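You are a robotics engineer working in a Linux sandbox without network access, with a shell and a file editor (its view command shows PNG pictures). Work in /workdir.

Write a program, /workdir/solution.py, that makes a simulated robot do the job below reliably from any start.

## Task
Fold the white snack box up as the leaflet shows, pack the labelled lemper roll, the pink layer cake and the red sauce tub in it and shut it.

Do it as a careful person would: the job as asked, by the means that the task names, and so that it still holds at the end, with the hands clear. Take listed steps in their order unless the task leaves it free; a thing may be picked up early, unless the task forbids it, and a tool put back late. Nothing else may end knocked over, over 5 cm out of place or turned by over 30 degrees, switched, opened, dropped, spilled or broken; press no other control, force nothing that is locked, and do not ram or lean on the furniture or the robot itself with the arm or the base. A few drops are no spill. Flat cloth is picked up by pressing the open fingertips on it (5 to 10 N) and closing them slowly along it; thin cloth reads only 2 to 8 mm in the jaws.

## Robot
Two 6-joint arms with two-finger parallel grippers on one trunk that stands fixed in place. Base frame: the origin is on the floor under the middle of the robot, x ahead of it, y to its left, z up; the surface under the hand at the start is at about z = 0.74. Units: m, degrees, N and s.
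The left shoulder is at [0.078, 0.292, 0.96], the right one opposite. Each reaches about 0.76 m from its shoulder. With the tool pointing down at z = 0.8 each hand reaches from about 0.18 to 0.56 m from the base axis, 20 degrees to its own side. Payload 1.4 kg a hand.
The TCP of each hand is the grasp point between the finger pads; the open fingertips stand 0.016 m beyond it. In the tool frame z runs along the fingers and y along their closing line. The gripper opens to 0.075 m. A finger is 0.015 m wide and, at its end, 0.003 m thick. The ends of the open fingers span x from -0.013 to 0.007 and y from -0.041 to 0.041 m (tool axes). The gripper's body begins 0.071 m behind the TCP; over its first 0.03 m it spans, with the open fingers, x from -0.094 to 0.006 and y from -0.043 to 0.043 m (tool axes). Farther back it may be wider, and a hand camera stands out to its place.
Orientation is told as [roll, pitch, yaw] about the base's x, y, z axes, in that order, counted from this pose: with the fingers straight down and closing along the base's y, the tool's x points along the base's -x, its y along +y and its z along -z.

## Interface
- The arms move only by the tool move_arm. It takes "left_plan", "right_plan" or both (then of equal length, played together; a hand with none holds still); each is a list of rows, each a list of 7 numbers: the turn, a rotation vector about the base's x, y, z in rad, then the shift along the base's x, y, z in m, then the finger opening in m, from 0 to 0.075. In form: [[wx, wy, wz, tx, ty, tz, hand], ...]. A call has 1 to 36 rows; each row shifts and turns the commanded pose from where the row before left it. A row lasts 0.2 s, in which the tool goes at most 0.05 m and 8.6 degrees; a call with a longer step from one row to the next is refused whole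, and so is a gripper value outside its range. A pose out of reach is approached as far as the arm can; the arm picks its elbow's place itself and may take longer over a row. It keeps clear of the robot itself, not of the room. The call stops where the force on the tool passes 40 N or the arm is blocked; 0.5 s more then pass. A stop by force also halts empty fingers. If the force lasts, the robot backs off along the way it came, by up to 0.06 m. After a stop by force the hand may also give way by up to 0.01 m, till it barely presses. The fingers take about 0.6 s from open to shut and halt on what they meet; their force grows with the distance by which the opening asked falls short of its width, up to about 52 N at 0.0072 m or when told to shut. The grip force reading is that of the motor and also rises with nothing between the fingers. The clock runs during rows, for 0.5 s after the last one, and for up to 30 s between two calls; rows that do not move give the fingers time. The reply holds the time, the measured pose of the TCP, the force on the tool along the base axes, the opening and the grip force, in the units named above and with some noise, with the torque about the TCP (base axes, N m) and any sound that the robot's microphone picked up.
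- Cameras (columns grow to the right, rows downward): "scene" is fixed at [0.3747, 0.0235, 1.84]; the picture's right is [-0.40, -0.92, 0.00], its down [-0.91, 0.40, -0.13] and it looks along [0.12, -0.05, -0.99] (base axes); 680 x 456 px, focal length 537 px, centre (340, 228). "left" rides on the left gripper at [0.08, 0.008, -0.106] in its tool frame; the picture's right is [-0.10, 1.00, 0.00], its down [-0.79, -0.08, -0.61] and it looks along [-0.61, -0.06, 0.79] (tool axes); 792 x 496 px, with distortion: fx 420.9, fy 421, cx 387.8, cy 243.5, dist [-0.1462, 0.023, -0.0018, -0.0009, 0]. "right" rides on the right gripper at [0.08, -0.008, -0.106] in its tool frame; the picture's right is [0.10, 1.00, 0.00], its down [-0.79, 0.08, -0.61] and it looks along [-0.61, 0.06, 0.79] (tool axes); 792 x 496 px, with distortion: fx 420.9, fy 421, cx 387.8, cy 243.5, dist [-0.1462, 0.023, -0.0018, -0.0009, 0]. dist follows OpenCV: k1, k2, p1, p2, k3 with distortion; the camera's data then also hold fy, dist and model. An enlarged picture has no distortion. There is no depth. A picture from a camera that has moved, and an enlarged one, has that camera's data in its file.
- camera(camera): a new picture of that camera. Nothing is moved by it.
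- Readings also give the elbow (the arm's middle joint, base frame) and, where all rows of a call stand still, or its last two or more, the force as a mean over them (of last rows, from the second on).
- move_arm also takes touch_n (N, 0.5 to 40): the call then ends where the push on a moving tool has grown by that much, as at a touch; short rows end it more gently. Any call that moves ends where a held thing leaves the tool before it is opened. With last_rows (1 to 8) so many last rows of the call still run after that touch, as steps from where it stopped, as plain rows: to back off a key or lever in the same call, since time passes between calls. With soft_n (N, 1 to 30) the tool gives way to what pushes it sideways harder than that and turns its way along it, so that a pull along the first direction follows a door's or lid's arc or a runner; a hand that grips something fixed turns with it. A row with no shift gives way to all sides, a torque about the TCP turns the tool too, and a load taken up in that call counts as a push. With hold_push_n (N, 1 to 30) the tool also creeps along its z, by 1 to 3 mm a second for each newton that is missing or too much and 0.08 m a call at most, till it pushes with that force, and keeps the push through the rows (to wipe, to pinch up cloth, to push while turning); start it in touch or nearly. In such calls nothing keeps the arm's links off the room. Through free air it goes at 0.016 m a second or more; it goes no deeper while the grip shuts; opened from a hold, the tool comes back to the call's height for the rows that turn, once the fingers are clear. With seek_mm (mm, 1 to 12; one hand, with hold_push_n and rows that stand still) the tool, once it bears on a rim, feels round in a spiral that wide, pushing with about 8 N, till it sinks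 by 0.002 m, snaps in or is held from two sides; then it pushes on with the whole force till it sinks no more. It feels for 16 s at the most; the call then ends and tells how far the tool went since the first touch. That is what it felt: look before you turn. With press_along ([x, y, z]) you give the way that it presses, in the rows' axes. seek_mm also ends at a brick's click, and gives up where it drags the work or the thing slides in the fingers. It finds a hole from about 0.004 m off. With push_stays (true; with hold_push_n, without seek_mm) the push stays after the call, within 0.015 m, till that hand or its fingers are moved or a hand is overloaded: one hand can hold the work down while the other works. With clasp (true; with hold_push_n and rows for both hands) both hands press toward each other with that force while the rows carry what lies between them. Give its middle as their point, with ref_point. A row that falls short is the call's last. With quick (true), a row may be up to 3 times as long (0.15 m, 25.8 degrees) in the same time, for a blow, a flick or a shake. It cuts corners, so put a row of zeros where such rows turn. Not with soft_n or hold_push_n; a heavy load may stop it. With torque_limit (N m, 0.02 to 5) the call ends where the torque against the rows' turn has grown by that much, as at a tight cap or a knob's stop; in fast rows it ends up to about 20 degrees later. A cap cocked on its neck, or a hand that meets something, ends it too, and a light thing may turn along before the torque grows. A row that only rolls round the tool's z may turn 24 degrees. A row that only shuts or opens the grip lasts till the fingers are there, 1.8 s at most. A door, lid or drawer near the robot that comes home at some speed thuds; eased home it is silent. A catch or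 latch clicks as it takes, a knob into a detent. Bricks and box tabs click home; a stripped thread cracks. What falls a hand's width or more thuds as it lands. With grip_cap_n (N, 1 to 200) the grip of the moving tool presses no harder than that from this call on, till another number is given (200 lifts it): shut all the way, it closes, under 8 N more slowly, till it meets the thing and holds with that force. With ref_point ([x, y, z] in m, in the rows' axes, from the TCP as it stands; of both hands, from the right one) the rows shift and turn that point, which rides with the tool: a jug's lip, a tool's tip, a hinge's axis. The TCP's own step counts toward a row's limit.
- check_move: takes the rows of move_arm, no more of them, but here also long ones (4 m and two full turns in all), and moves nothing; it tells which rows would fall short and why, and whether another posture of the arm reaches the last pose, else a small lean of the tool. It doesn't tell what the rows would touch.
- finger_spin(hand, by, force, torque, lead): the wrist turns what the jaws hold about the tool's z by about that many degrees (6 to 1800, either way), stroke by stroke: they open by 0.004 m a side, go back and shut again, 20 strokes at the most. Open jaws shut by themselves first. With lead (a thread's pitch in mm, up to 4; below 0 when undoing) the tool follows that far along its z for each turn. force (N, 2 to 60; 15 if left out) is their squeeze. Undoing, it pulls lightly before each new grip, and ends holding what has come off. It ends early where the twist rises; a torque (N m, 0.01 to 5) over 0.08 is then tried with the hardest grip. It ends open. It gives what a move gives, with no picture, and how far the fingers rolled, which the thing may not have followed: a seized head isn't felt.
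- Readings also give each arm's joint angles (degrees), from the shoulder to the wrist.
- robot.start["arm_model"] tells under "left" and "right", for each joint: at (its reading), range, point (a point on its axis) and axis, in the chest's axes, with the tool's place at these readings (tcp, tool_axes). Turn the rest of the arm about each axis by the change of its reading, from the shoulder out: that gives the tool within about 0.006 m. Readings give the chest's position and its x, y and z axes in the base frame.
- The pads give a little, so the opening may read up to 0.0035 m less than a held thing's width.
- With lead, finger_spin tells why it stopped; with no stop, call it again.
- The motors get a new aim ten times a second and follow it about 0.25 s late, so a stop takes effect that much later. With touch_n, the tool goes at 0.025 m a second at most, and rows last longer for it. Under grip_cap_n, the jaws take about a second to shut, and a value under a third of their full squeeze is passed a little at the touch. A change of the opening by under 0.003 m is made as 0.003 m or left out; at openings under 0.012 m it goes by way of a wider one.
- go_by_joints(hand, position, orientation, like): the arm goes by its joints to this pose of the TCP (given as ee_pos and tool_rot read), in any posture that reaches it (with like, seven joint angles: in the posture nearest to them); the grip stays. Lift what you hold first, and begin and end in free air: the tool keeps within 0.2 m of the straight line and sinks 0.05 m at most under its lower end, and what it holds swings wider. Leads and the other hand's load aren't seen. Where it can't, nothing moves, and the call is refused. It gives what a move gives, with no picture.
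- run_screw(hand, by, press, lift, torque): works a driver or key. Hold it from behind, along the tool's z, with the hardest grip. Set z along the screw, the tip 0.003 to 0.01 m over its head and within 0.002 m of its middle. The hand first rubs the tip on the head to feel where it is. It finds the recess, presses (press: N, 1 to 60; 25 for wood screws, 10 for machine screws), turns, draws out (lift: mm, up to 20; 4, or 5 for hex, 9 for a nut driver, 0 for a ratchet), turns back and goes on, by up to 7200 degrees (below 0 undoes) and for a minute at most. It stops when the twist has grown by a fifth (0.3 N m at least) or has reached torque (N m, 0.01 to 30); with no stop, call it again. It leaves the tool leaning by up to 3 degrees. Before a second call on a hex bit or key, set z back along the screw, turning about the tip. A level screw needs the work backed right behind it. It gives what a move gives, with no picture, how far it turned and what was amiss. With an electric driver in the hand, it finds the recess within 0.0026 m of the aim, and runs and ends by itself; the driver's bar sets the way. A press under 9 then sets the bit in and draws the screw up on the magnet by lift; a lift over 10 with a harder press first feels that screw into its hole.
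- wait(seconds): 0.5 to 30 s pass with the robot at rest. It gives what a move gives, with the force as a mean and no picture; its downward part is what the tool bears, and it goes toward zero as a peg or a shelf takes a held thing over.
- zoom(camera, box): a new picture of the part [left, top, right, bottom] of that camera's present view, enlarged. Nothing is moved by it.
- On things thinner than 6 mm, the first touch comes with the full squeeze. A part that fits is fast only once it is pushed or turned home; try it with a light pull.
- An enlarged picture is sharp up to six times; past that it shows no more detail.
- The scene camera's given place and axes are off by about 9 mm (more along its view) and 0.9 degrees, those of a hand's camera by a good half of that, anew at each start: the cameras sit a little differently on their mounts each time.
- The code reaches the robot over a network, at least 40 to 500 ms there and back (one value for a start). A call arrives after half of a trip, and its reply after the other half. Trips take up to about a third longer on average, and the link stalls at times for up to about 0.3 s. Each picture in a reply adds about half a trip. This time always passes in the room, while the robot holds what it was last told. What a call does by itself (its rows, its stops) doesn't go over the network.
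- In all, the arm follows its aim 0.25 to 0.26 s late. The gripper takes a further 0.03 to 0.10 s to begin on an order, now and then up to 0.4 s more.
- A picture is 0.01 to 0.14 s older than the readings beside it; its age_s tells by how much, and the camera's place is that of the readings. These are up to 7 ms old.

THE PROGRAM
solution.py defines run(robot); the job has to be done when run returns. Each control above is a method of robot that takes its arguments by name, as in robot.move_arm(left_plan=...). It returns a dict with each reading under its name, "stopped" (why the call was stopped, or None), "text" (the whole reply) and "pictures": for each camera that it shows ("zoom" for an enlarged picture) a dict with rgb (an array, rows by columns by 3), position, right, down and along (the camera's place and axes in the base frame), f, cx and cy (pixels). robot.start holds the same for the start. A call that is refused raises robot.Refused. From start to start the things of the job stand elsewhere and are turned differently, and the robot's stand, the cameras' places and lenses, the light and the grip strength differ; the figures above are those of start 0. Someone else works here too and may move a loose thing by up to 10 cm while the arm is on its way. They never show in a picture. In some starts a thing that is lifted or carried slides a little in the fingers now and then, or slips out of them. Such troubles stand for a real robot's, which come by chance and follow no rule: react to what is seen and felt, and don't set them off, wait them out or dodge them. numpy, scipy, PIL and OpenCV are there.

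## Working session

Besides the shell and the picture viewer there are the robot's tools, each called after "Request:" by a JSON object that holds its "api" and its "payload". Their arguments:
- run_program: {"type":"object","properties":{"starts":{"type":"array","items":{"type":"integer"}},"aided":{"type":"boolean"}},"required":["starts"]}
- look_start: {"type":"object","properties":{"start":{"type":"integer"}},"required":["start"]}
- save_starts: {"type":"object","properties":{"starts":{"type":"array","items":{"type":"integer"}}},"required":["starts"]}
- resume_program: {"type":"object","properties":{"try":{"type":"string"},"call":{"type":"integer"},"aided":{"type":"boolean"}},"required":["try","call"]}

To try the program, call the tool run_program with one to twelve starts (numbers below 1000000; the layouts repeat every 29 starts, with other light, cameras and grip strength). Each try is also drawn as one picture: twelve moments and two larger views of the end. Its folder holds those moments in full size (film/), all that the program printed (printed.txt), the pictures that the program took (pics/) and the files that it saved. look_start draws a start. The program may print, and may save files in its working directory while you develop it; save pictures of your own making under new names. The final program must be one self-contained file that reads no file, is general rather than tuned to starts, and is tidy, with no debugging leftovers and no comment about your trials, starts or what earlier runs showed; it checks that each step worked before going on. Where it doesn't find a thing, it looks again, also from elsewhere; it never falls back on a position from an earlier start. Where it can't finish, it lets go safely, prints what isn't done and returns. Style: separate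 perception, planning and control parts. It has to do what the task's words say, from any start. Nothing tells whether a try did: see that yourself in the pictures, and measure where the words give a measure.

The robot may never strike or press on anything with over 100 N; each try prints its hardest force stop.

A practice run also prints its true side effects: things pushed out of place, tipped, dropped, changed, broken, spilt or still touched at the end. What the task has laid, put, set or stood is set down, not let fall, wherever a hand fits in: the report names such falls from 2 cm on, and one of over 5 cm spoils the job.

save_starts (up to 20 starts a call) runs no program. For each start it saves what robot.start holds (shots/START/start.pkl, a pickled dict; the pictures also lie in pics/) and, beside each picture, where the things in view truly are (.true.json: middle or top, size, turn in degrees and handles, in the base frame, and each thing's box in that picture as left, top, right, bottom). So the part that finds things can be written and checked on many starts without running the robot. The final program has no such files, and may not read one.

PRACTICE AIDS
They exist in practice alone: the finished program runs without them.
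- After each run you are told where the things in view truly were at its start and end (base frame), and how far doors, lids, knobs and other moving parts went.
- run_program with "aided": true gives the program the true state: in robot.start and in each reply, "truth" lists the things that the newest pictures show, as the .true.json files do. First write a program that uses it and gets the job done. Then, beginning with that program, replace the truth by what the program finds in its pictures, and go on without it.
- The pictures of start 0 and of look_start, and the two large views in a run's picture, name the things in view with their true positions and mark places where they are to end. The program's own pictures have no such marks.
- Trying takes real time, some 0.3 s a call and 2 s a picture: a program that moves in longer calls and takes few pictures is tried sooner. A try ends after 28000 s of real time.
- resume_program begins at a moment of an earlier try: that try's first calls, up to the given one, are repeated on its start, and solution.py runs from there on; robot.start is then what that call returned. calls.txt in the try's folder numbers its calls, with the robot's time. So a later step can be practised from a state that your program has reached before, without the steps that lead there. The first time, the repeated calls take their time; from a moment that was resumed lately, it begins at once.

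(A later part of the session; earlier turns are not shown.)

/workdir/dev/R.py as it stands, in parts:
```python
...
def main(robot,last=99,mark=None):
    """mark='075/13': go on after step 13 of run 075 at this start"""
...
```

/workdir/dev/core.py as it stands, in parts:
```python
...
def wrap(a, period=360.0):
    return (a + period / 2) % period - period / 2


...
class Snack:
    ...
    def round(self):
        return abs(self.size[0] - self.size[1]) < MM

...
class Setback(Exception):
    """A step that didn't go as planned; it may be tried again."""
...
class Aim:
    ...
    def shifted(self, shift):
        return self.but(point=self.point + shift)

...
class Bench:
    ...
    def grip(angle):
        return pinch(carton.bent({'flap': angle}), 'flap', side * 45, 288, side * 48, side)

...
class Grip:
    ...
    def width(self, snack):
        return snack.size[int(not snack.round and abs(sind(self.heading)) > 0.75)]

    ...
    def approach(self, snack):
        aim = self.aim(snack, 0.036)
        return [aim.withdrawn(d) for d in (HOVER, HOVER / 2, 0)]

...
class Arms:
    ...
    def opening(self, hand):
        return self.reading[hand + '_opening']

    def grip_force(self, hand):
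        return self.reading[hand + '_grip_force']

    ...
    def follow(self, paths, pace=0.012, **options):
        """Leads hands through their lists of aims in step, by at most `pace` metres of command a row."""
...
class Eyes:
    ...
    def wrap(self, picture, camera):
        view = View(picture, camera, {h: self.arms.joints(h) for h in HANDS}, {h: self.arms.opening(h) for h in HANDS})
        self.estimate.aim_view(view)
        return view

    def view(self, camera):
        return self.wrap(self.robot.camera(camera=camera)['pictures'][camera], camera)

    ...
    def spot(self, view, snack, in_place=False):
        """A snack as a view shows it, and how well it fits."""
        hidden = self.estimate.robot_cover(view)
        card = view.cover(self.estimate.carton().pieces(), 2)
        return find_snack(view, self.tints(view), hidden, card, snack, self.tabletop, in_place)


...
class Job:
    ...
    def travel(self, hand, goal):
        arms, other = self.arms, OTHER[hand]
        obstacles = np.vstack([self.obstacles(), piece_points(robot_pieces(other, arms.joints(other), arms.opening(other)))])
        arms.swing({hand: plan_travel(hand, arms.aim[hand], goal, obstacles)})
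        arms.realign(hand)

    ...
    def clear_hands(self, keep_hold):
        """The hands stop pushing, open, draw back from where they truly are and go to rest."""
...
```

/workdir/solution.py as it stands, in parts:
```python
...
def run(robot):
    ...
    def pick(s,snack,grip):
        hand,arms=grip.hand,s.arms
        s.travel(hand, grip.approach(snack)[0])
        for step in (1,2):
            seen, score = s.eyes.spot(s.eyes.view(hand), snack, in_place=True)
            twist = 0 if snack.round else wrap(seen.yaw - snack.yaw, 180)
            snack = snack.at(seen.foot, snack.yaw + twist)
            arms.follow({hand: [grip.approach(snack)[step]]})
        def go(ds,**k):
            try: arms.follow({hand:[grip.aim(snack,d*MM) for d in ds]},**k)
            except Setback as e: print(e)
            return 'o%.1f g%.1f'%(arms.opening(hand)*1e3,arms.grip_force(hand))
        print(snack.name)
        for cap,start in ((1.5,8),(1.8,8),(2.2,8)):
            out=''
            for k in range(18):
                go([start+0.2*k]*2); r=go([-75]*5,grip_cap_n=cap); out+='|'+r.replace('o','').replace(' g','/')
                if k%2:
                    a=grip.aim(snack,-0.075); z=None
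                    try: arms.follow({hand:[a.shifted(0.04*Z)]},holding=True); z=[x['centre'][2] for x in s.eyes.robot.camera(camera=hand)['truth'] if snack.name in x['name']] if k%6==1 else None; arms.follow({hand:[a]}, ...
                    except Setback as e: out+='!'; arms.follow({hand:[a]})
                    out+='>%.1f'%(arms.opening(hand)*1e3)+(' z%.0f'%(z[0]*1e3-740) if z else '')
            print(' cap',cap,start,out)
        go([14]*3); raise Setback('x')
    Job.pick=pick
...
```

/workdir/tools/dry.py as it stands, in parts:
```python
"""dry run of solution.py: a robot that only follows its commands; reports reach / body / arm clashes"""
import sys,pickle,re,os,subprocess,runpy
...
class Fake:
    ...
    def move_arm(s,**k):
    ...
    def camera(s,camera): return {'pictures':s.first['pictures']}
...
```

```bash
cd /workdir && python3 - <<'E'
s=open('solution.py').read()
a=s.index("        for cap,start in"); b=s.index("        go([14]*3)")
s=s[:a]+'''        for rep in range(3):
            out=''
            for k in range(15):
                go([8+0.3*k]*2); out+=' |'
                for cap in (1.5,2.2,3.0,3.8):
                    out+=' '+go([-75]*(5 if cap==1.5 else 3),grip_cap_n=cap).replace('o','').replace(' g','/')
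                    if arms.opening(hand)<grip.width(snack)-0.0032: break
                a=grip.aim(snack,-0.075)
                try: arms.follow({hand:[a.shifted(0.015*Z)]},holding=True,grip_cap_n=1.5); arms.follow({hand:[a]},holding=True)
                except Setback as e: out+='!'; print(out); go([30]*3); raise
                out+='>%.1f'%(arms.opening(hand)*1e3)
            print(out)
'''+s[b:]
open('solution.py','w').write(s)
E
```

```text
(no output)
```

Request:
{"api": "resume_program", "payload": {"try": "runs/082_start66", "call": 26, "aided": true}}

```text
start 66: the program ran to its end; ended at 339 s after 190 calls; force stops 0; side effects: sb roll broken; picture: runs/087_start66/film.png
truly, at the start (base frame, m): white snack box middle [0.346, -0.155, 0.741], turned -89.0 degrees; labelled lemper roll middle [0.389, 0.161, 0.757], turned 149.0 degrees; white snack box inside top [0.35, -0.155, 0.743], turned -89.0 degrees; pink layer cake middle [0.448, 0.078, 0.751], turned -124.0 degrees; red sauce tub middle [0.282, -0.449, 0.753], turned -166.0 degrees; white snack box left front ear middle [0.251, -0.035, 0.741], turned to -0.0 degrees (shut 90.0, open 0.0); white snack box left wall top middle [0.343, 0.012, 0.741], turned to 0.0 degrees (shut 90.0, open 0.0); white snack box left inner wall middle [0.342, 0.047, 0.741], turned to 0.0 degrees (shut 90.0, open 0.0); white snack box left outer wall middle [0.344, -0.024, 0.741], turned to 0.0 degrees (shut 90.0, open 0.0); white snack box right outer wall middle [0.349, -0.286, 0.741], turned to 0.0 degrees (shut 90.0, open 0.0); white snack box right wall top middle [0.35, -0.322, 0.741], turned to 0.0 degrees (shut 90.0, open 0.0); white snack box right front ear middle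 [0.256, -0.279, 0.741], turned to -0.0 degrees (shut 90.0, open 0.0); white snack box right inner wall middle [0.35, -0.357, 0.741], turned to 0.0 degrees (shut 90.0, open 0.0); white snack box right back ear middle [0.441, -0.276, 0.741], turned to 0.0 degrees (shut 90.0, open 0.0); white snack box left back ear middle [0.437, -0.031, 0.741], turned to 0.0 degrees (shut 90.0, open 0.0); white snack box front wall middle [0.253, -0.157, 0.741], turned to 0.0 degrees (shut 90.0, open 0.0)
truly, at the end (base frame, m): white snack box middle [0.346, -0.155, 0.741], turned -89.0 degrees; labelled lemper roll middle [0.39, 0.158, 0.757], turned 149.0 degrees; white snack box inside top [0.35, -0.155, 0.743], turned -89.0 degrees; pink layer cake middle [0.448, 0.078, 0.751], turned -124.0 degrees; red sauce tub middle [0.282, -0.449, 0.753], turned -166.0 degrees; white snack box right inner wall middle [0.35, -0.357, 0.741], turned to 0.0 degrees (shut 90.0, open 0.0); white snack box right wall top middle [0.35, -0.322, 0.741], turned to 0.0 degrees (shut 90.0, open 0.0); white snack box right front ear middle [0.256, -0.279, 0.741], turned to -0.0 degrees (shut 90.0, open 0.0); white snack box right outer wall middle [0.349, -0.286, 0.741], turned to 0.0 degrees (shut 90.0, open 0.0); white snack box right back ear middle [0.441, -0.276, 0.741], turned to 0.0 degrees (shut 90.0, open 0.0); white snack box front wall middle [0.253, -0.157, 0.741], turned to 0.0 degrees (shut 90.0, open 0.0); white snack box right lid wing middle [0.536, -0.263, 0.741], turned to 0.0 degrees (shut 90.0, open 0.0); white snack box back wall middle [0.44, -0.153, 0.741], turned to -0.0 degrees (shut 90.0, open 0.0); white snack box lid middle [0.533, -0.151, 0.741], turned to -0.0 degrees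 (shut 90.0, open 0.0); white snack box left inner wall middle [0.342, 0.047, 0.741], turned to 0.0 degrees (shut 90.0, open 0.0); white snack box left front ear middle [0.251, -0.035, 0.741], turned to -0.0 degrees (shut 90.0, open 0.0)
truly, parts that move: white snack box left front ear turns from 90 (shut) to 0 (open) degrees: -0 at the start, -0 to -0 on the way, -0 at the end; white snack box left wall top turns from 90 (shut) to 0 (open) degrees: 0 at the start, 0 to 0 on the way, 0 at the end; white snack box left inner wall turns from 90 (shut) to 0 (open) degrees: 0 at the start, 0 to 0 on the way, 0 at the end; white snack box left outer wall turns from 90 (shut) to 0 (open) degrees: 0 at the start, 0 to 0 on the way, 0 at the end; white snack box right outer wall turns from 90 (shut) to 0 (open) degrees: 0 at the start, 0 to 0 on the way, 0 at the end; white snack box right wall top turns from 90 (shut) to 0 (open) degrees: 0 at the start, 0 to 0 on the way, 0 at the end; white snack box right front ear turns from 90 (shut) to 0 (open) degrees: -0 at the start, -0 to -0 on the way, -0 at the end; white snack box right inner wall turns from 90 (shut) to 0 (open) degrees: 0 at the start, 0 to 0 on the way, 0 at the end
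ok | setbacks 0 | lid=-0.0
```

```bash
cd /workdir && cut -c1-520 runs/087*/log.txt
```

```text
== 1 lay the blank out
#27 snacks [0.83] roll at [389 161] err(-1,-4,-0) z0 tilt0 cake at [448  78] err(-2,-2,0) z0 tilt0  tub at [ 282 -449] err(-4,-6,0) z0 tilt0 open [74.9, 74.9]
lemper roll
 | 29.0/10.3>23.1 | 27.3/1.6>27.6 | 25.9/2.3>26.2 | 26.6/3.3>26.6 | 25.9/3.0>26.2 | 28.3/2.3>28.3 | 26.9/2.9>26.9 | 27.3/2.6>27.3 | 27.6/1.8>28.0 | 25.2/2.3>25.2 | 27.6/1.4>27.6 | 28.0/0.6>21.3 | 22.4/3.7>22.4 | 25.9/2.9>25.5 | 26.2/2.2>26.2
 | 24.8/2.7>24.8 | 25.2/2.0>25.2 | 24.8/2.4>24.8 | 25.2/2.0>25.2 | 25.5/3.2>25.5 | 25.9/1.1>26.2 | 26.6/1.4>26.6 | 24.1/3.2>24.1 | 22.4/2.8>22.4 | 23.8/2.8>23.8 | 24.5/3.1>24.1 | 24.8/2.3>24.8 | 26.2/1.9>26.2 | 24.8/2.1>24.8 | 25.2/2.0>25.2
 | 24.8/2.5>24.8 | 24.5/2.5>24.5 | 24.8/2.6>24.8 | 26.2/2.7>26.2 | 25.9/2.8>25.5 | 24.1/3.1>24.1 | 26.2/1.5>26.2 | 24.8/3.2>24.8 | 26.2/1.9>26.2 | 23.8/2.1>23.8 | 24.5/3.6>24.1 | 24.8/2.3>24.8 | 25.2/1.9>25.2 | 25.5/2.1>25.5 | 24.1/2.5>24.1
MARK 1 call 215 t=338
END ok | 
```

```bash
cd /workdir && python3 - <<'E'
import glob
for r,a,b in (('084',33,70),('087',33,70),('085',33,75)):
    L=[l.split() for l in open(glob.glob('runs/%s_*/calls.txt'%r)[0])]
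    T={int(l[0]):float(l[1]) for l in L if l[0].isdigit()}
    print(r,' '.join('%d:%.1f'%(i,T[i]-T[i-1]) for i in range(a,b) if i in T and i-1 in T))
E
head -12 runs/087*/calls.txt
```

```text
084 33:1.3 34:2.4 35:1.2 36:2.6 37:1.3 38:2.4 39:1.2 40:2.5 41:1.2 42:2.6 43:1.2 44:3.0 45:1.2 46:2.7 47:1.4 48:2.6 49:1.2 50:2.7 51:1.2 52:2.4 53:1.2 54:2.5 55:1.4 56:2.4 57:1.3 58:2.6 59:1.2 60:2.4 61:1.3 62:2.6 63:1.2 64:2.6 65:1.3 66:2.7 67:1.2 68:2.7 69:1.2
087 33:1.3 34:2.7 35:1.5 36:1.0 37:1.3 38:2.8 39:1.0 40:1.0 41:1.3 42:2.8 43:1.0 44:1.0 45:1.3 46:3.0 47:1.0 48:1.0 49:1.3 50:3.0 51:1.0 52:1.1 53:1.2 54:2.8 55:1.0 56:1.1 57:1.2 58:3.0 59:1.0 60:1.0 61:1.3 62:3.0 63:1.0 64:1.1 65:1.2 66:2.8 67:1.0 68:1.0 69:1.3
085 33:1.3 34:2.4 35:1.2 36:2.6 37:1.5 38:0.1 39:1.5 40:1.2 41:3.0 42:1.2 43:2.5 44:1.4 45:1.4 46:1.2 47:2.7 48:1.2 49:2.6 50:1.4 51:1.5 52:1.2 53:2.6 54:1.2 55:2.7 56:1.4 57:0.1 58:1.5 59:1.2 60:2.6 61:1.4 62:2.7 63:1.4 64:1.4 65:1.2 66:2.7 67:1.2 68:2.6 69:1.5 70:1.4 71:1.2 72:2.7 73:1.2 74:2.6
1 3.0 s move_arm
2 3.1 s camera
3 3.5 s zoom
4 7.3 s move_arm
5 8.1 s go_by_joints
6 8.2 s camera
7 10.8 s move_arm
8 10.9 s camera
9 14.2 s move_arm
10 14.3 s camera
11 18.2 s move_arm
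12 20.3 s move_arm
```

```bash
cd /workdir && cat > solution.py <<'E'
import sys,os; sys.path.insert(0,'/workdir/dev')
from R import *
V={66:('S',2.5,14),95:('S',2.5,32),124:('P',10,6),153:('P',7,6)}[int(os.getcwd().split('start')[-1])]
def run(robot):
    def pick(s,snack,grip):
        hand,arms=grip.hand,s.arms
        s.travel(hand, grip.approach(snack)[0])
        for step in (1,2):
            seen, score = s.eyes.spot(s.eyes.view(hand), snack, in_place=True)
            twist = 0 if snack.round else wrap(seen.yaw - snack.yaw, 180)
            snack = snack.at(seen.foot, snack.yaw + twist)
            arms.follow({hand: [grip.approach(snack)[step]]})
        def go(ds,**k):
            try: arms.follow({hand:[grip.aim(snack,d*MM) for d in ds]},**k)
            except Setback as e: pass
            return arms.opening(hand)*1e3,arms.grip_force(hand)
        mode,cap,start=V; out=[]
        ask=-75 if mode=='S' else (-2.5 if 'cake' in snack.name else -4.5)
        for k in range(130):
            go([start+0.3*(k%10)]*3); out.append(go([ask]*5,grip_cap_n=cap))
        print(snack.name,V)
        print(' o',''.join('0123456789abcdefghijklmnop'[int(np.clip(round(o)-20,0,25))] for o,g in out))
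        print(' g',''.join('0123456789X'[int(np.clip(round(g),0,10))] for o,g in out))
        go([30]*3); raise Setback('x')
    Job.pick=pick
    def persist(s,step,*a):
        try: step(*a)
        except Setback: s.clear_hands(False)
    Job.persist=persist
    def lay_out(s):
        for n in ('layer cake','lemper roll'): s.persist(s.park,n)
    Job.lay_out=lay_out
    main(robot,1)
E
```

```text
(no output)
```

Request:
{"api": "run_program", "payload": {"starts": [66,95,124,153], "aided": true}}

```text
start 66: the program ran to its end; ended at 1220 s after 565 calls; force stops 0; side effects: sb roll broken; sb cake broken; picture: runs/088_start66/film.png
truly, at the start (base frame, m): white snack box middle [0.346, -0.155, 0.741], turned -89.0 degrees; labelled lemper roll middle [0.389, 0.161, 0.757], turned 149.0 degrees; white snack box inside top [0.35, -0.155, 0.743], turned -89.0 degrees; pink layer cake middle [0.448, 0.078, 0.751], turned -124.0 degrees; red sauce tub middle [0.282, -0.449, 0.753], turned -166.0 degrees; white snack box left front ear middle [0.251, -0.035, 0.741], turned to -0.0 degrees (shut 90.0, open 0.0); white snack box left wall top middle [0.343, 0.012, 0.741], turned to 0.0 degrees (shut 90.0, open 0.0); white snack box left inner wall middle [0.342, 0.047, 0.741], turned to 0.0 degrees (shut 90.0, open 0.0); white snack box left outer wall middle [0.344, -0.024, 0.741], turned to 0.0 degrees (shut 90.0, open 0.0); white snack box right outer wall middle [0.349, -0.286, 0.741], turned to 0.0 degrees (shut 90.0, open 0.0); white snack box right wall top middle [0.35, -0.322, 0.741], turned to 0.0 degrees (shut 90.0, open 0.0); white snack box right front ear middle [0.256, -0.279, 0.741], turned to -0.0 degrees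 (shut 90.0, open 0.0); white snack box right inner wall middle [0.35, -0.357, 0.741], turned to 0.0 degrees (shut 90.0, open 0.0); white snack box right back ear middle [0.441, -0.276, 0.741], turned to 0.0 degrees (shut 90.0, open 0.0); white snack box left back ear middle [0.437, -0.031, 0.741], turned to 0.0 degrees (shut 90.0, open 0.0); white snack box front wall middle [0.253, -0.157, 0.741], turned to 0.0 degrees (shut 90.0, open 0.0)
truly, at the end (base frame, m): white snack box middle [0.346, -0.155, 0.741], turned -89.0 degrees; labelled lemper roll middle [0.394, 0.17, 0.757], turned 150.0 degrees; white snack box inside top [0.35, -0.155, 0.743], turned -89.0 degrees; pink layer cake middle [0.454, 0.071, 0.751], turned -123.0 degrees; red sauce tub middle [0.282, -0.449, 0.753], turned -166.0 degrees; white snack box right inner wall middle [0.35, -0.357, 0.741], turned to 0.0 degrees (shut 90.0, open 0.0); white snack box right wall top middle [0.35, -0.322, 0.741], turned to 0.0 degrees (shut 90.0, open 0.0); white snack box right front ear middle [0.256, -0.279, 0.741], turned to -0.0 degrees (shut 90.0, open 0.0); white snack box right outer wall middle [0.349, -0.286, 0.741], turned to 0.0 degrees (shut 90.0, open 0.0); white snack box right back ear middle [0.441, -0.276, 0.741], turned to 0.0 degrees (shut 90.0, open 0.0); white snack box front wall middle [0.253, -0.157, 0.741], turned to 0.0 degrees (shut 90.0, open 0.0); white snack box right lid wing middle [0.536, -0.263, 0.741], turned to 0.0 degrees (shut 90.0, open 0.0); white snack box back wall middle [0.44, -0.153, 0.741], turned to -0.0 degrees (shut 90.0, open 0.0); white snack box lid middle [0.533, -0.151, 0.741], turned to -0.0 degrees (shut 90.0, open 0.0); white snack box left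 inner wall middle [0.342, 0.047, 0.741], turned to 0.0 degrees (shut 90.0, open 0.0); white snack box left front ear middle [0.251, -0.035, 0.741], turned to -0.0 degrees (shut 90.0, open 0.0)
truly, parts that move: white snack box left front ear turns from 90 (shut) to 0 (open) degrees: -0 at the start, -0 to -0 on the way, -0 at the end; white snack box left wall top turns from 90 (shut) to 0 (open) degrees: 0 at the start, 0 to 0 on the way, 0 at the end; white snack box left inner wall turns from 90 (shut) to 0 (open) degrees: 0 at the start, 0 to 0 on the way, 0 at the end; white snack box left outer wall turns from 90 (shut) to 0 (open) degrees: 0 at the start, 0 to 0 on the way, 0 at the end; white snack box right outer wall turns from 90 (shut) to 0 (open) degrees: 0 at the start, 0 to 0 on the way, 0 at the end; white snack box right wall top turns from 90 (shut) to 0 (open) degrees: 0 at the start, 0 to 0 on the way, 0 at the end; white snack box right front ear turns from 90 (shut) to 0 (open) degrees: -0 at the start, -0 to -0 on the way, -0 at the end; white snack box right inner wall turns from 90 (shut) to 0 (open) degrees: 0 at the start, 0 to 0 on the way, 0 at the end
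ok | setbacks 0 | lid=-0.0

start 95: the program ran to its end; ended at 1478 s after 565 calls; force stops 0; side effects: sb roll broken; picture: runs/088_start95/film.png
truly, at the start (base frame, m): white snack box middle [0.346, -0.155, 0.741], turned -89.0 degrees; labelled lemper roll middle [0.389, 0.161, 0.757], turned 149.0 degrees; white snack box inside top [0.35, -0.155, 0.743], turned -89.0 degrees; pink layer cake middle [0.448, 0.078, 0.751], turned -124.0 degrees; red sauce tub middle [0.282, -0.449, 0.753], turned -166.0 degrees; white snack box left front ear middle [0.251, -0.035, 0.741], turned to -0.0 degrees (shut 90.0, open 0.0); white snack box left inner wall middle [0.342, 0.047, 0.741], turned to 0.0 degrees (shut 90.0, open 0.0); white snack box left wall top middle [0.343, 0.012, 0.741], turned to 0.0 degrees (shut 90.0, open 0.0); white snack box left outer wall middle [0.344, -0.024, 0.741], turned to 0.0 degrees (shut 90.0, open 0.0); white snack box right outer wall middle [0.349, -0.286, 0.741], turned to 0.0 degrees (shut 90.0, open 0.0); white snack box right wall top middle [0.35, -0.322, 0.741], turned to 0.0 degrees (shut 90.0, open 0.0); white snack box left back ear middle [0.437, -0.031, 0.741], turned to 0.0 degrees (shut 90.0, open 0.0); white snack box right front ear middle [0.256, -0.279, 0.741], turned to -0.0 degrees (shut 90.0, open 0.0); white snack box right inner wall middle [0.35, -0.357, 0.741], turned to 0.0 degrees (shut 90.0, open 0.0); white snack box front wall middle [0.253, -0.157, 0.741], turned to 0.0 degrees (shut 90.0, open 0.0); white snack box right back ear middle [0.441, -0.276, 0.741], turned to 0.0 degrees (shut 90.0, open 0.0)
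truly, at the end (base frame, m): white snack box middle [0.346, -0.155, 0.741], turned -89.0 degrees; labelled lemper roll middle [0.395, 0.167, 0.757], turned 149.0 degrees; white snack box inside top [0.35, -0.155, 0.743], turned -89.0 degrees; pink layer cake middle [0.46, 0.07, 0.751], turned -123.0 degrees; red sauce tub middle [0.282, -0.449, 0.753], turned -166.0 degrees; white snack box right inner wall middle [0.35, -0.357, 0.741], turned to 0.0 degrees (shut 90.0, open 0.0); white snack box right wall top middle [0.35, -0.322, 0.741], turned to 0.0 degrees (shut 90.0, open 0.0); white snack box right front ear middle [0.256, -0.279, 0.741], turned to -0.0 degrees (shut 90.0, open 0.0); white snack box right outer wall middle [0.349, -0.286, 0.741], turned to 0.0 degrees (shut 90.0, open 0.0); white snack box right back ear middle [0.441, -0.276, 0.741], turned to 0.0 degrees (shut 90.0, open 0.0); white snack box front wall middle [0.253, -0.157, 0.741], turned to 0.0 degrees (shut 90.0, open 0.0); white snack box right lid wing middle [0.536, -0.263, 0.741], turned to 0.0 degrees (shut 90.0, open 0.0); white snack box back wall middle [0.44, -0.153, 0.741], turned to -0.0 degrees (shut 90.0, open 0.0); white snack box lid middle [0.533, -0.151, 0.741], turned to -0.0 degrees (shut 90.0, open 0.0); white snack box left inner wall middle [0.342, 0.047, 0.741], turned to 0.0 degrees (shut 90.0, open 0.0); white snack box left front ear middle [0.251, -0.035, 0.741], turned to -0.0 degrees (shut 90.0, open 0.0)
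truly, parts that move: white snack box left front ear turns from 90 (shut) to 0 (open) degrees: -0 at the start, -0 to -0 on the way, -0 at the end; white snack box left inner wall turns from 90 (shut) to 0 (open) degrees: 0 at the start, 0 to 0 on the way, 0 at the end; white snack box left wall top turns from 90 (shut) to 0 (open) degrees: 0 at the start, 0 to 0 on the way, 0 at the end; white snack box left outer wall turns from 90 (shut) to 0 (open) degrees: 0 at the start, 0 to 0 on the way, 0 at the end; white snack box right outer wall turns from 90 (shut) to 0 (open) degrees: 0 at the start, 0 to 0 on the way, 0 at the end; white snack box right wall top turns from 90 (shut) to 0 (open) degrees: 0 at the start, 0 to 0 on the way, 0 at the end; white snack box left back ear turns from 90 (shut) to 0 (open) degrees: 0 at the start, 0 to 0 on the way, 0 at the end; white snack box right front ear turns from 90 (shut) to 0 (open) degrees: -0 at the start, -0 to -0 on the way, -0 at the end
ok | setbacks 0 | lid=-0.0

start 124: the program ran to its end; ended at 1031 s after 665 calls; force stops 0; side effects: sb cake broken; picture: runs/088_start124/film.png
truly, at the start (base frame, m): white snack box middle [0.346, -0.155, 0.741], turned -89.0 degrees; labelled lemper roll middle [0.389, 0.161, 0.757], turned 149.0 degrees; white snack box inside top [0.35, -0.155, 0.743], turned -89.0 degrees; pink layer cake middle [0.448, 0.078, 0.751], turned -124.0 degrees; red sauce tub middle [0.282, -0.449, 0.753], turned -166.0 degrees; white snack box right outer wall middle [0.349, -0.286, 0.741], turned to 0.0 degrees (shut 90.0, open 0.0); white snack box right wall top middle [0.35, -0.322, 0.741], turned to 0.0 degrees (shut 90.0, open 0.0); white snack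 box right front ear middle [0.256, -0.279, 0.741], turned to -0.0 degrees (shut 90.0, open 0.0); white snack box right back ear middle [0.442, -0.276, 0.741], turned to 0.0 degrees (shut 90.0, open 0.0); white snack box right inner wall middle [0.35, -0.357, 0.741], turned to 0.0 degrees (shut 90.0, open 0.0); white snack box front wall middle [0.253, -0.157, 0.741], turned to 0.0 degrees (shut 90.0, open 0.0); white snack box back wall middle [0.441, -0.153, 0.741], turned to -0.0 degrees (shut 90.0, open 0.0); white snack box right lid wing middle [0.536, -0.262, 0.741], turned to 0.0 degrees (shut 90.0, open 0.0); white snack box lid middle [0.533, -0.151, 0.741], turned to -0.0 degrees (shut 90.0, open 0.0); white snack box left outer wall middle [0.344, -0.024, 0.741], turned to 0.0 degrees (shut 90.0, open 0.0); white snack box left front ear middle [0.251, -0.034, 0.741], turned to -0.0 degrees (shut 90.0, open 0.0)
truly, at the end (base frame, m): white snack box middle [0.346, -0.155, 0.741], turned -89.0 degrees; labelled lemper roll middle [0.395, 0.168, 0.757], turned 149.0 degrees; white snack box inside top [0.35, -0.155, 0.743], turned -89.0 degrees; pink layer cake middle [0.449, 0.078, 0.751], turned -123.0 degrees; red sauce tub middle [0.282, -0.449, 0.753], turned -166.0 degrees; white snack box right inner wall middle [0.35, -0.357, 0.741], turned to 0.0 degrees (shut 90.0, open 0.0); white snack box right wall top middle [0.35, -0.322, 0.741], turned to 0.0 degrees (shut 90.0, open 0.0); white snack box right front ear middle [0.256, -0.279, 0.741], turned to -0.0 degrees (shut 90.0, open 0.0); white snack box right outer wall middle [0.349, -0.286, 0.741], turned to 0.0 degrees (shut 90.0, open 0.0); white snack box right back ear middle [0.442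, -0.276, 0.741], turned to 0.0 degrees (shut 90.0, open 0.0); white snack box front wall middle [0.253, -0.157, 0.741], turned to 0.0 degrees (shut 90.0, open 0.0); white snack box right lid wing middle [0.536, -0.262, 0.741], turned to 0.0 degrees (shut 90.0, open 0.0); white snack box back wall middle [0.441, -0.153, 0.741], turned to -0.0 degrees (shut 90.0, open 0.0); white snack box lid middle [0.533, -0.151, 0.741], turned to -0.0 degrees (shut 90.0, open 0.0); white snack box left inner wall middle [0.342, 0.047, 0.741], turned to 0.0 degrees (shut 90.0, open 0.0); white snack box left front ear middle [0.251, -0.034, 0.741], turned to -0.0 degrees (shut 90.0, open 0.0)
truly, parts that move: white snack box right outer wall turns from 90 (shut) to 0 (open) degrees: 0 at the start, 0 to 0 on the way, 0 at the end; white snack box right wall top turns from 90 (shut) to 0 (open) degrees: 0 at the start, 0 to 0 on the way, 0 at the end; white snack box right front ear turns from 90 (shut) to 0 (open) degrees: -0 at the start, -0 to -0 on the way, -0 at the end; white snack box right back ear turns from 90 (shut) to 0 (open) degrees: 0 at the start, 0 to 0 on the way, 0 at the end; white snack box right inner wall turns from 90 (shut) to 0 (open) degrees: 0 at the start, 0 to 0 on the way, 0 at the end; white snack box front wall turns from 90 (shut) to 0 (open) degrees: 0 at the start, 0 to 0 on the way, 0 at the end; white snack box back wall turns from 90 (shut) to 0 (open) degrees: -0 at the start, -0 to -0 on the way, -0 at the end; white snack box right lid wing turns from 90 (shut) to 0 (open) degrees: 0 at the start, 0 to 0 on the way, 0 at the end
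ok | setbacks 0 | lid=-0.0

start 153: the program ran to its end; ended at 972 s after 585 calls; force stops 0; side effects: sb roll broken; sb cake broken; picture: runs/088_start153/film.png
truly, at the start (base frame, m): white snack box middle [0.346, -0.155, 0.741], turned -89.0 degrees; labelled lemper roll middle [0.389, 0.161, 0.757], turned 149.0 degrees; white snack box inside top [0.35, -0.155, 0.743], turned -89.0 degrees; pink layer cake middle [0.448, 0.078, 0.751], turned -124.0 degrees; red sauce tub middle [0.282, -0.449, 0.753], turned -166.0 degrees; white snack box right outer wall middle [0.349, -0.286, 0.741], turned to 0.0 degrees (shut 90.0, open 0.0); white snack box right wall top middle [0.35, -0.322, 0.741], turned to 0.0 degrees (shut 90.0, open 0.0); white snack box right inner wall middle [0.35, -0.357, 0.741], turned to 0.0 degrees (shut 90.0, open 0.0); white snack box right front ear middle [0.256, -0.279, 0.741], turned to -0.0 degrees (shut 90.0, open 0.0); white snack box right back ear middle [0.441, -0.276, 0.741], turned to 0.0 degrees (shut 90.0, open 0.0); white snack box left front ear middle [0.251, -0.035, 0.741], turned to -0.0 degrees (shut 90.0, open 0.0); white snack box left wall top middle [0.343, 0.012, 0.741], turned to 0.0 degrees (shut 90.0, open 0.0); white snack box left inner wall middle [0.342, 0.047, 0.741], turned to 0.0 degrees (shut 90.0, open 0.0); white snack box left outer wall middle [0.344, -0.024, 0.741], turned to 0.0 degrees (shut 90.0, open 0.0); white snack box front wall middle [0.253, -0.157, 0.741], turned to 0.0 degrees (shut 90.0, open 0.0); white snack box back wall middle [0.44, -0.153, 0.741], turned to -0.0 degrees (shut 90.0, open 0.0)
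truly, at the end (base frame, m): white snack box middle [0.346, -0.155, 0.741], turned -89.0 degrees; labelled lemper roll middle [0.39, 0.161, 0.757], turned 149.0 degrees; white snack box inside top [0.35, -0.155, 0.743], turned -89.0 degrees; pink layer cake middle [0.449, 0.077, 0.751], turned -123.0 degrees; red sauce tub middle [0.282, -0.449, 0.753], turned -166.0 degrees; white snack box right inner wall middle [0.35, -0.357, 0.741], turned to 0.0 degrees (shut 90.0, open 0.0); white snack box right wall top middle [0.35, -0.322, 0.741], turned to 0.0 degrees (shut 90.0, open 0.0); white snack box right front ear middle [0.256, -0.279, 0.741], turned to -0.0 degrees (shut 90.0, open 0.0); white snack box right outer wall middle [0.349, -0.286, 0.741], turned to 0.0 degrees (shut 90.0, open 0.0); white snack box right back ear middle [0.441, -0.276, 0.741], turned to 0.0 degrees (shut 90.0, open 0.0); white snack box front wall middle [0.253, -0.157, 0.741], turned to 0.0 degrees (shut 90.0, open 0.0); white snack box right lid wing middle [0.536, -0.263, 0.741], turned to 0.0 degrees (shut 90.0, open 0.0); white snack box back wall middle [0.44, -0.153, 0.741], turned to -0.0 degrees (shut 90.0, open 0.0); white snack box lid middle [0.533, -0.151, 0.741], turned to -0.0 degrees (shut 90.0, open 0.0); white snack box left inner wall middle [0.342, 0.047, 0.741], turned to 0.0 degrees (shut 90.0, open 0.0); white snack box left front ear middle [0.251, -0.035, 0.741], turned to -0.0 degrees (shut 90.0, open 0.0)
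truly, parts that move: white snack box right outer wall turns from 90 (shut) to 0 (open) degrees: 0 at the start, 0 to 0 on the way, 0 at the end; white snack box right wall top turns from 90 (shut) to 0 (open) degrees: 0 at the start, 0 to 0 on the way, 0 at the end; white snack box right inner wall turns from 90 (shut) to 0 (open) degrees: 0 at the start, 0 to 0 on the way, 0 at the end; white snack box right front ear turns from 90 (shut) to 0 (open) degrees: -0 at the start, -0 to -0 on the way, -0 at the end; white snack box right back ear turns from 90 (shut) to 0 (open) degrees: 0 at the start, 0 to 0 on the way, 0 at the end; white snack box left front ear turns from 90 (shut) to 0 (open) degrees: -0 at the start, -0 to -0 on the way, -0 at the end; white snack box left wall top turns from 90 (shut) to 0 (open) degrees: 0 at the start, 0 to 0 on the way, 0 at the end; white snack box left inner wall turns from 90 (shut) to 0 (open) degrees: 0 at the start, 0 to 0 on the way, 0 at the end
ok | setbacks 0 | lid=-0.0
```

```bash
cd /workdir && grep -h -A2 "^layer\|^lemper" runs/088*/log.txt | cut -c1-160
```

```text
layer cake ('P', 10, 6)
 o 999a8a8999999a9aaa8a989aababb99baabbaa99aa99aa8a8a8a9aaaaa99999aa899999b9aaa8999b99aa9babbb99aabba9999a9ababb9999b9989999aa9aaaaa9
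 g 2212433222322200000000000000000000000000000000000000000000000000000000000000000000000000000000000000000000000000000000000000000000
--
lemper roll ('P', 10, 6)
 o ccddcecddeddeddddddddedecdcddeedeeddcddeeddccdcdddddcdecdcdddddececdedccddcdedddddeedcdddddeedddcededdedddccdddddedcddddddeddcedde
 g 4434434343442333433433334354433323444433333443443333443444333342424434443443333332233343433223333343332334544333334434433323343432
--
layer cake ('P', 7, 6)
 o 99889889999989a9aaab9bba9baaabba999aaaa89b9a9aaaabbb9a9baabbbbb9a9a888a888b889bbbb9bbbaa99b9b999bb9b9b9aaaabab999a99a89b99abaaba99
 g 2244344323224320000000001000000000000000000000000000000000000000000000000000000000000000000000000000000000000000000000000000000000
--
lemper roll ('P', 7, 6)
 o ededddeeddcdddddeeccedddddeccdfeffffddeeeedfffddfefeffffdddeeeffdfdddeecedeeddeeeeeeeeddfeeeffffddeeeedffdddeeeefffedddffeffffddef
 g 3333332244444333224434334434400000000000000000000000000000000000000000010100110000000010000000001000000000000000000000000000000000
--
layer cake ('S', 2.5, 14)
 o a98899a9a9a8a9caaaa575626667767468867675366674777446688773566557666677858667657766566677776656536676666566677156666634335656636655
 g 23663323332533222221283X2332232722213224642227222873411227432432322132232223232233332223222232381223232323132X322122647X4342272233
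--
lemper roll ('S', 2.5, 14)
 o cccecabbbeddeabgfeadbeabbbbcd9bbaaddcaabacaabacffgeeeafdfd9de9aecdbcddbefcfcfcdefceefcfcb999b9c7baa6988587858788845656788554776567
 g 44425644422226422362426454432634332225545254342333332X222242254222222332232222323323223224432428222X332522243323354453222556234443
--
layer cake ('S', 2.5, 32)
 o 779899977a789a777778989a69aa88799a69a88797a9a6a977989a999788899a797778799a777788989a777788988a7aa7a897989a97a8899a999a88989a7aa779
 g 5533232552632265555323227222425222723435262227125533212226333321625553532266663323225666333332521533252322252422222322333322522652
--
lemper roll ('S', 2.5, 32)
 o fdecfcccgcfgfiihigccddcffcfcceffffffdfccefeffcfcdefhcecfdfccedcfgfcfefdefccccccccdfdcdffcdccfcfcfceddcecffffccffeacaa99abb9bcc99ac
 g 25352555352233223355446215255312222241653222242642235352425534613262224224555554642455215455163526344534321155222X2456542352225542
```

```bash
cd /workdir && python3 - <<'E'
s=open('solution.py').read()
s=s.replace("V={66:('S',2.5,14),95:('S',2.5,32),124:('P',10,6),153:('P',7,6)}","V={66:('Q',7,3.05),124:('Q',12,3.05),153:('Q',4,3.05)}")
s=s.replace("go([start+0.3*(k%10)]*3); out.append(go([ask]*5,grip_cap_n=cap))","go([ask+4*start]*3,grip_cap_n=cap); out.append(go([ask+n*start for n in (3,2,1,0) for _ in range(4)],grip_cap_n=cap))")
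open('solution.py','w').write(s)
E
```

```text
(no output)
```

Request:
{"api": "run_program", "payload": {"starts": [66,124,153], "aided": true}}

```text
start 66: the program ran to its end; ended at 1464 s after 572 calls; force stops 0; side effects: sb roll broken; sb cake broken; picture: runs/089_start66/film.png
truly, at the start (base frame, m): white snack box middle [0.346, -0.155, 0.741], turned -89.0 degrees; labelled lemper roll middle [0.389, 0.161, 0.757], turned 149.0 degrees; white snack box inside top [0.35, -0.155, 0.743], turned -89.0 degrees; pink layer cake middle [0.448, 0.078, 0.751], turned -124.0 degrees; red sauce tub middle [0.282, -0.449, 0.753], turned -166.0 degrees; white snack box left front ear middle [0.251, -0.035, 0.741], turned to -0.0 degrees (shut 90.0, open 0.0); white snack box left wall top middle [0.343, 0.012, 0.741], turned to 0.0 degrees (shut 90.0, open 0.0); white snack box left inner wall middle [0.342, 0.047, 0.741], turned to 0.0 degrees (shut 90.0, open 0.0); white snack box left outer wall middle [0.344, -0.024, 0.741], turned to 0.0 degrees (shut 90.0, open 0.0); white snack box right outer wall middle [0.349, -0.286, 0.741], turned to 0.0 degrees (shut 90.0, open 0.0); white snack box right wall top middle [0.35, -0.322, 0.741], turned to 0.0 degrees (shut 90.0, open 0.0); white snack box right front ear middle [0.256, -0.279, 0.741], turned to -0.0 degrees (shut 90.0, open 0.0); white snack box right inner wall middle [0.35, -0.357, 0.741], turned to 0.0 degrees (shut 90.0, open 0.0); white snack box right back ear middle [0.441, -0.276, 0.741], turned to 0.0 degrees (shut 90.0, open 0.0); white snack box left back ear middle [0.437, -0.031, 0.741], turned to 0.0 degrees (shut 90.0, open 0.0); white snack box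 front wall middle [0.253, -0.157, 0.741], turned to 0.0 degrees (shut 90.0, open 0.0)
truly, at the end (base frame, m): white snack box middle [0.346, -0.155, 0.741], turned -89.0 degrees; labelled lemper roll middle [0.389, 0.161, 0.757], turned 149.0 degrees; white snack box inside top [0.35, -0.155, 0.743], turned -89.0 degrees; pink layer cake middle [0.449, 0.077, 0.751], turned -123.0 degrees; red sauce tub middle [0.282, -0.449, 0.753], turned -166.0 degrees; white snack box right inner wall middle [0.35, -0.357, 0.741], turned to 0.0 degrees (shut 90.0, open 0.0); white snack box right wall top middle [0.35, -0.322, 0.741], turned to 0.0 degrees (shut 90.0, open 0.0); white snack box right front ear middle [0.256, -0.279, 0.741], turned to -0.0 degrees (shut 90.0, open 0.0); white snack box right outer wall middle [0.349, -0.286, 0.741], turned to 0.0 degrees (shut 90.0, open 0.0); white snack box right back ear middle [0.441, -0.276, 0.741], turned to 0.0 degrees (shut 90.0, open 0.0); white snack box front wall middle [0.253, -0.157, 0.741], turned to 0.0 degrees (shut 90.0, open 0.0); white snack box right lid wing middle [0.536, -0.263, 0.741], turned to 0.0 degrees (shut 90.0, open 0.0); white snack box back wall middle [0.44, -0.153, 0.741], turned to -0.0 degrees (shut 90.0, open 0.0); white snack box lid middle [0.533, -0.151, 0.741], turned to -0.0 degrees (shut 90.0, open 0.0); white snack box left inner wall middle [0.342, 0.047, 0.741], turned to 0.0 degrees (shut 90.0, open 0.0); white snack box left front ear middle [0.251, -0.035, 0.741], turned to -0.0 degrees (shut 90.0, open 0.0)
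truly, parts that move: white snack box left front ear turns from 90 (shut) to 0 (open) degrees: -0 at the start, -0 to -0 on the way, -0 at the end; white snack box left wall top turns from 90 (shut) to 0 (open) degrees: 0 at the start, 0 to 0 on the way, 0 at the end; white snack box left inner wall turns from 90 (shut) to 0 (open) degrees: 0 at the start, 0 to 0 on the way, 0 at the end; white snack box left outer wall turns from 90 (shut) to 0 (open) degrees: 0 at the start, 0 to 0 on the way, 0 at the end; white snack box right outer wall turns from 90 (shut) to 0 (open) degrees: 0 at the start, 0 to 0 on the way, 0 at the end; white snack box right wall top turns from 90 (shut) to 0 (open) degrees: 0 at the start, 0 to 0 on the way, 0 at the end; white snack box right front ear turns from 90 (shut) to 0 (open) degrees: -0 at the start, -0 to -0 on the way, -0 at the end; white snack box right inner wall turns from 90 (shut) to 0 (open) degrees: 0 at the start, 0 to 0 on the way, 0 at the end
ok | setbacks 0 | lid=-0.0

start 124: the program ran to its end; ended at 1405 s after 569 calls; force stops 0; side effects: sb roll broken; sb cake broken; picture: runs/089_start124/film.png
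truly, at the start (base frame, m): white snack box middle [0.346, -0.155, 0.741], turned -89.0 degrees; labelled lemper roll middle [0.389, 0.161, 0.757], turned 149.0 degrees; white snack box inside top [0.35, -0.155, 0.743], turned -89.0 degrees; pink layer cake middle [0.448, 0.078, 0.751], turned -124.0 degrees; red sauce tub middle [0.282, -0.449, 0.753], turned -166.0 degrees; white snack box right outer wall middle [0.349, -0.286, 0.741], turned to 0.0 degrees (shut 90.0, open 0.0); white snack box right wall top middle [0.35, -0.322, 0.741], turned to 0.0 degrees (shut 90.0, open 0.0); white snack box right front ear middle [0.256, -0.279, 0.741], turned to -0.0 degrees (shut 90.0, open 0.0); white snack box right back ear middle [0.442, -0.276, 0.741], turned to 0.0 degrees (shut 90.0, open 0.0); white snack box right inner wall middle [0.35, -0.357, 0.741], turned to 0.0 degrees (shut 90.0, open 0.0); white snack box front wall middle [0.253, -0.157, 0.741], turned to 0.0 degrees (shut 90.0, open 0.0); white snack box back wall middle [0.441, -0.153, 0.741], turned to -0.0 degrees (shut 90.0, open 0.0); white snack box right lid wing middle [0.536, -0.262, 0.741], turned to 0.0 degrees (shut 90.0, open 0.0); white snack box lid middle [0.533, -0.151, 0.741], turned to -0.0 degrees (shut 90.0, open 0.0); white snack box left outer wall middle [0.344, -0.024, 0.741], turned to 0.0 degrees (shut 90.0, open 0.0); white snack box left front ear middle [0.251, -0.034, 0.741], turned to -0.0 degrees (shut 90.0, open 0.0)
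truly, at the end (base frame, m): white snack box middle [0.346, -0.155, 0.741], turned -89.0 degrees; labelled lemper roll middle [0.39, 0.16, 0.757], turned 149.0 degrees; white snack box inside top [0.35, -0.155, 0.743], turned -89.0 degrees; pink layer cake middle [0.448, 0.078, 0.751], turned -123.0 degrees; red sauce tub middle [0.282, -0.449, 0.753], turned -166.0 degrees; white snack box right inner wall middle [0.35, -0.357, 0.741], turned to 0.0 degrees (shut 90.0, open 0.0); white snack box right wall top middle [0.35, -0.322, 0.741], turned to 0.0 degrees (shut 90.0, open 0.0); white snack box right front ear middle [0.256, -0.279, 0.741], turned to -0.0 degrees (shut 90.0, open 0.0); white snack box right outer wall middle [0.349, -0.286, 0.741], turned to 0.0 degrees (shut 90.0, open 0.0); white snack box right back ear middle [0.442, -0.276, 0.741], turned to 0.0 degrees (shut 90.0, open 0.0); white snack box front wall middle [0.253, -0.157, 0.741], turned to 0.0 degrees (shut 90.0, open 0.0); white snack box right lid wing middle [0.536, -0.262, 0.741], turned to 0.0 degrees (shut 90.0, open 0.0); white snack box back wall middle [0.441, -0.153, 0.741], turned to -0.0 degrees (shut 90.0, open 0.0); white snack box lid middle [0.533, -0.151, 0.741], turned to -0.0 degrees (shut 90.0, open 0.0); white snack box left inner wall middle [0.342, 0.047, 0.741], turned to 0.0 degrees (shut 90.0, open 0.0); white snack box left front ear middle [0.251, -0.034, 0.741], turned to -0.0 degrees (shut 90.0, open 0.0)
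truly, parts that move: white snack box right outer wall turns from 90 (shut) to 0 (open) degrees: 0 at the start, 0 to 0 on the way, 0 at the end; white snack box right wall top turns from 90 (shut) to 0 (open) degrees: 0 at the start, 0 to 0 on the way, 0 at the end; white snack box right front ear turns from 90 (shut) to 0 (open) degrees: -0 at the start, -0 to -0 on the way, -0 at the end; white snack box right back ear turns from 90 (shut) to 0 (open) degrees: 0 at the start, 0 to 0 on the way, 0 at the end; white snack box right inner wall turns from 90 (shut) to 0 (open) degrees: 0 at the start, 0 to 0 on the way, 0 at the end; white snack box front wall turns from 90 (shut) to 0 (open) degrees: 0 at the start, 0 to 0 on the way, 0 at the end; white snack box back wall turns from 90 (shut) to 0 (open) degrees: -0 at the start, -0 to -0 on the way, -0 at the end; white snack box right lid wing turns from 90 (shut) to 0 (open) degrees: 0 at the start, 0 to 0 on the way, 0 at the end
ok | setbacks 0 | lid=-0.0

start 153: the program ran to its end; ended at 1436 s after 567 calls; force stops 0; side effects: sb roll broken; sb cake broken; picture: runs/089_start153/film.png
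truly, at the start (base frame, m): white snack box middle [0.346, -0.155, 0.741], turned -89.0 degrees; labelled lemper roll middle [0.389, 0.161, 0.757], turned 149.0 degrees; white snack box inside top [0.35, -0.155, 0.743], turned -89.0 degrees; pink layer cake middle [0.448, 0.078, 0.751], turned -124.0 degrees; red sauce tub middle [0.282, -0.449, 0.753], turned -166.0 degrees; white snack box right outer wall middle [0.349, -0.286, 0.741], turned to 0.0 degrees (shut 90.0, open 0.0); white snack box right wall top middle [0.35, -0.322, 0.741], turned to 0.0 degrees (shut 90.0, open 0.0); white snack box right inner wall middle [0.35, -0.357, 0.741], turned to 0.0 degrees (shut 90.0, open 0.0); white snack box right front ear middle [0.256, -0.279, 0.741], turned to -0.0 degrees (shut 90.0, open 0.0); white snack box right back ear middle [0.441, -0.276, 0.741], turned to 0.0 degrees (shut 90.0, open 0.0); white snack box left front ear middle [0.251, -0.035, 0.741], turned to -0.0 degrees (shut 90.0, open 0.0); white snack box left wall top middle [0.343, 0.012, 0.741], turned to 0.0 degrees (shut 90.0, open 0.0); white snack box left inner wall middle [0.342, 0.047, 0.741], turned to 0.0 degrees (shut 90.0, open 0.0); white snack box left outer wall middle [0.344, -0.024, 0.741], turned to 0.0 degrees (shut 90.0, open 0.0); white snack box front wall middle [0.253, -0.157, 0.741], turned to 0.0 degrees (shut 90.0, open 0.0); white snack box back wall middle [0.44, -0.153, 0.741], turned to -0.0 degrees (shut 90.0, open 0.0)
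truly, at the end (base frame, m): white snack box middle [0.346, -0.155, 0.741], turned -89.0 degrees; labelled lemper roll middle [0.39, 0.161, 0.757], turned 149.0 degrees; white snack box inside top [0.35, -0.155, 0.743], turned -89.0 degrees; pink layer cake middle [0.449, 0.079, 0.751], turned -123.0 degrees; red sauce tub middle [0.282, -0.449, 0.753], turned -166.0 degrees; white snack box right inner wall middle [0.35, -0.357, 0.741], turned to 0.0 degrees (shut 90.0, open 0.0); white snack box right wall top middle [0.35, -0.322, 0.741], turned to 0.0 degrees (shut 90.0, open 0.0); white snack box right front ear middle [0.256, -0.279, 0.741], turned to -0.0 degrees (shut 90.0, open 0.0); white snack box right outer wall middle [0.349, -0.286, 0.741], turned to 0.0 degrees (shut 90.0, open 0.0); white snack box right back ear middle [0.441, -0.276, 0.741], turned to 0.0 degrees (shut 90.0, open 0.0); white snack box front wall middle [0.253, -0.157, 0.741], turned to 0.0 degrees (shut 90.0, open 0.0); white snack box right lid wing middle [0.536, -0.263, 0.741], turned to 0.0 degrees (shut 90.0, open 0.0); white snack box back wall middle [0.44, -0.153, 0.741], turned to -0.0 degrees (shut 90.0, open 0.0); white snack box lid middle [0.533, -0.151, 0.741], turned to -0.0 degrees (shut 90.0, open 0.0); white snack box left inner wall middle [0.342, 0.047, 0.741], turned to 0.0 degrees (shut 90.0, open 0.0); white snack box left front ear middle [0.251, -0.035, 0.741], turned to -0.0 degrees (shut 90.0, open 0.0)
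truly, parts that move: white snack box right outer wall turns from 90 (shut) to 0 (open) degrees: 0 at the start, 0 to 0 on the way, 0 at the end; white snack box right wall top turns from 90 (shut) to 0 (open) degrees: 0 at the start, 0 to 0 on the way, 0 at the end; white snack box right inner wall turns from 90 (shut) to 0 (open) degrees: 0 at the start, 0 to 0 on the way, 0 at the end; white snack box right front ear turns from 90 (shut) to 0 (open) degrees: -0 at the start, -0 to -0 on the way, -0 at the end; white snack box right back ear turns from 90 (shut) to 0 (open) degrees: 0 at the start, 0 to 0 on the way, 0 at the end; white snack box left front ear turns from 90 (shut) to 0 (open) degrees: -0 at the start, -0 to -0 on the way, -0 at the end; white snack box left wall top turns from 90 (shut) to 0 (open) degrees: 0 at the start, 0 to 0 on the way, 0 at the end; white snack box left inner wall turns from 90 (shut) to 0 (open) degrees: 0 at the start, 0 to 0 on the way, 0 at the end
ok | setbacks 0 | lid=-0.0
```

```bash
cd /workdir && grep -h -A2 "^layer\|^lemper" runs/089*/log.txt | cut -c1-160
```

```text
layer cake ('Q', 12, 3.05)
 o 999a99999999999999999999999999999999999999999999999999999999999999999999999999999a99999999a99a999999999999999999999999999999999999
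 g 2220000000000000000000000000000000000000000000000000000000000000000000000000000000000000000000000000000000000000000000000000000000
--
lemper roll ('Q', 12, 3.05)
 o decccccccccccccccddddddddddddddddddddddddddddddddddddddddddddddddddddddddddddddddddddddddddddddddddddddddddddddddddddddddddddddddd
 g 4000000000000000000000000000000000000000000000000000000000000000000000000000000000000000000000000000000000000000000000000000000000
--
layer cake ('Q', 4, 3.05)
 o aa999a988a899888aa9a8abb899889a898a889899a89888999a898899898988a8a98898ba8ab88999a88989aa8898ab889a8baa8888898989a888a988888a8abb8
 g 2000000100000210000000002002000301031000000000000002010000000000200000000200210000220000003020010000000000020200000020000000000002
--
lemper roll ('Q', 4, 3.05)
 o eeeeeddeeededecdeedcecceeccdeecccedccddfeeeeeefcdcdddeedcccdeeedcedceeedfeefdccedecceefeeedeedfececdeedddcceeffdeedceeedcecdeefedd
 g 0000000000000010000101100210001110012000000000010200000011100001100100020000011000010000000001000000000001100000000200001000000010
--
layer cake ('Q', 7, 3.05)
 o 9aa8aa9a999a89889889ab899889889999999988988a9a989a8a8a89ab898aa8889888a9a98888a88888a9a8989a999a9999aa988b9989ba8888998999899b8898
 g 3234220000001112012100100210120210000021022000110000201000101002100101000010110111110001010000000000000120012000111100100010001201
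--
lemper roll ('Q', 7, 3.05)
 o ceeddfeefccecfcfdfffedfefdffdfeecfefccfefcdddeeeeeecfcdfdddedcfcdddffdffeeedeeeeeecdfececefdceefcceceefeedfeeeeeecfdddfddcfdccdced
 g 4000000000000010000000000000000010000000010000000001010000000000000000000000000000100000000000000001000000000000010000000100000000
```

```bash
cd /workdir && python3 - <<'E'
s=open('solution.py').read()
a=s.index("        mode,cap,start=V"); b=s.index("        go([30]*3)")
s=s[:a]+'''        R_=robot; print(list(R_.check_move(left_plan=[[0,0,0,0,0,0.001,0.05]]).keys()))
        for k in range(7):
            go([22+k]*3)
            r=R_.move_arm(**{hand+'_plan':[[0,0,0,0,0,0.0012*(-1)**k,0.0]]},grip_cap_n=2.5); t0=r['time_s']; out=''
            for i in range(17):
                out+=' %.2f:%.1f/%.1f'%(r['time_s']-t0,r[hand+'_opening']*1e3,r[hand+'_grip_force']); r=R_.camera(camera='right')
            print(out)
'''+s[b:]
s=s.replace("for n in ('layer cake','lemper roll')","for n in ('layer cake',)").replace("main(robot,1)","main(robot,1,'082/0')")
open('solution.py','w').write(s)
E
```

```text
(no output)
```

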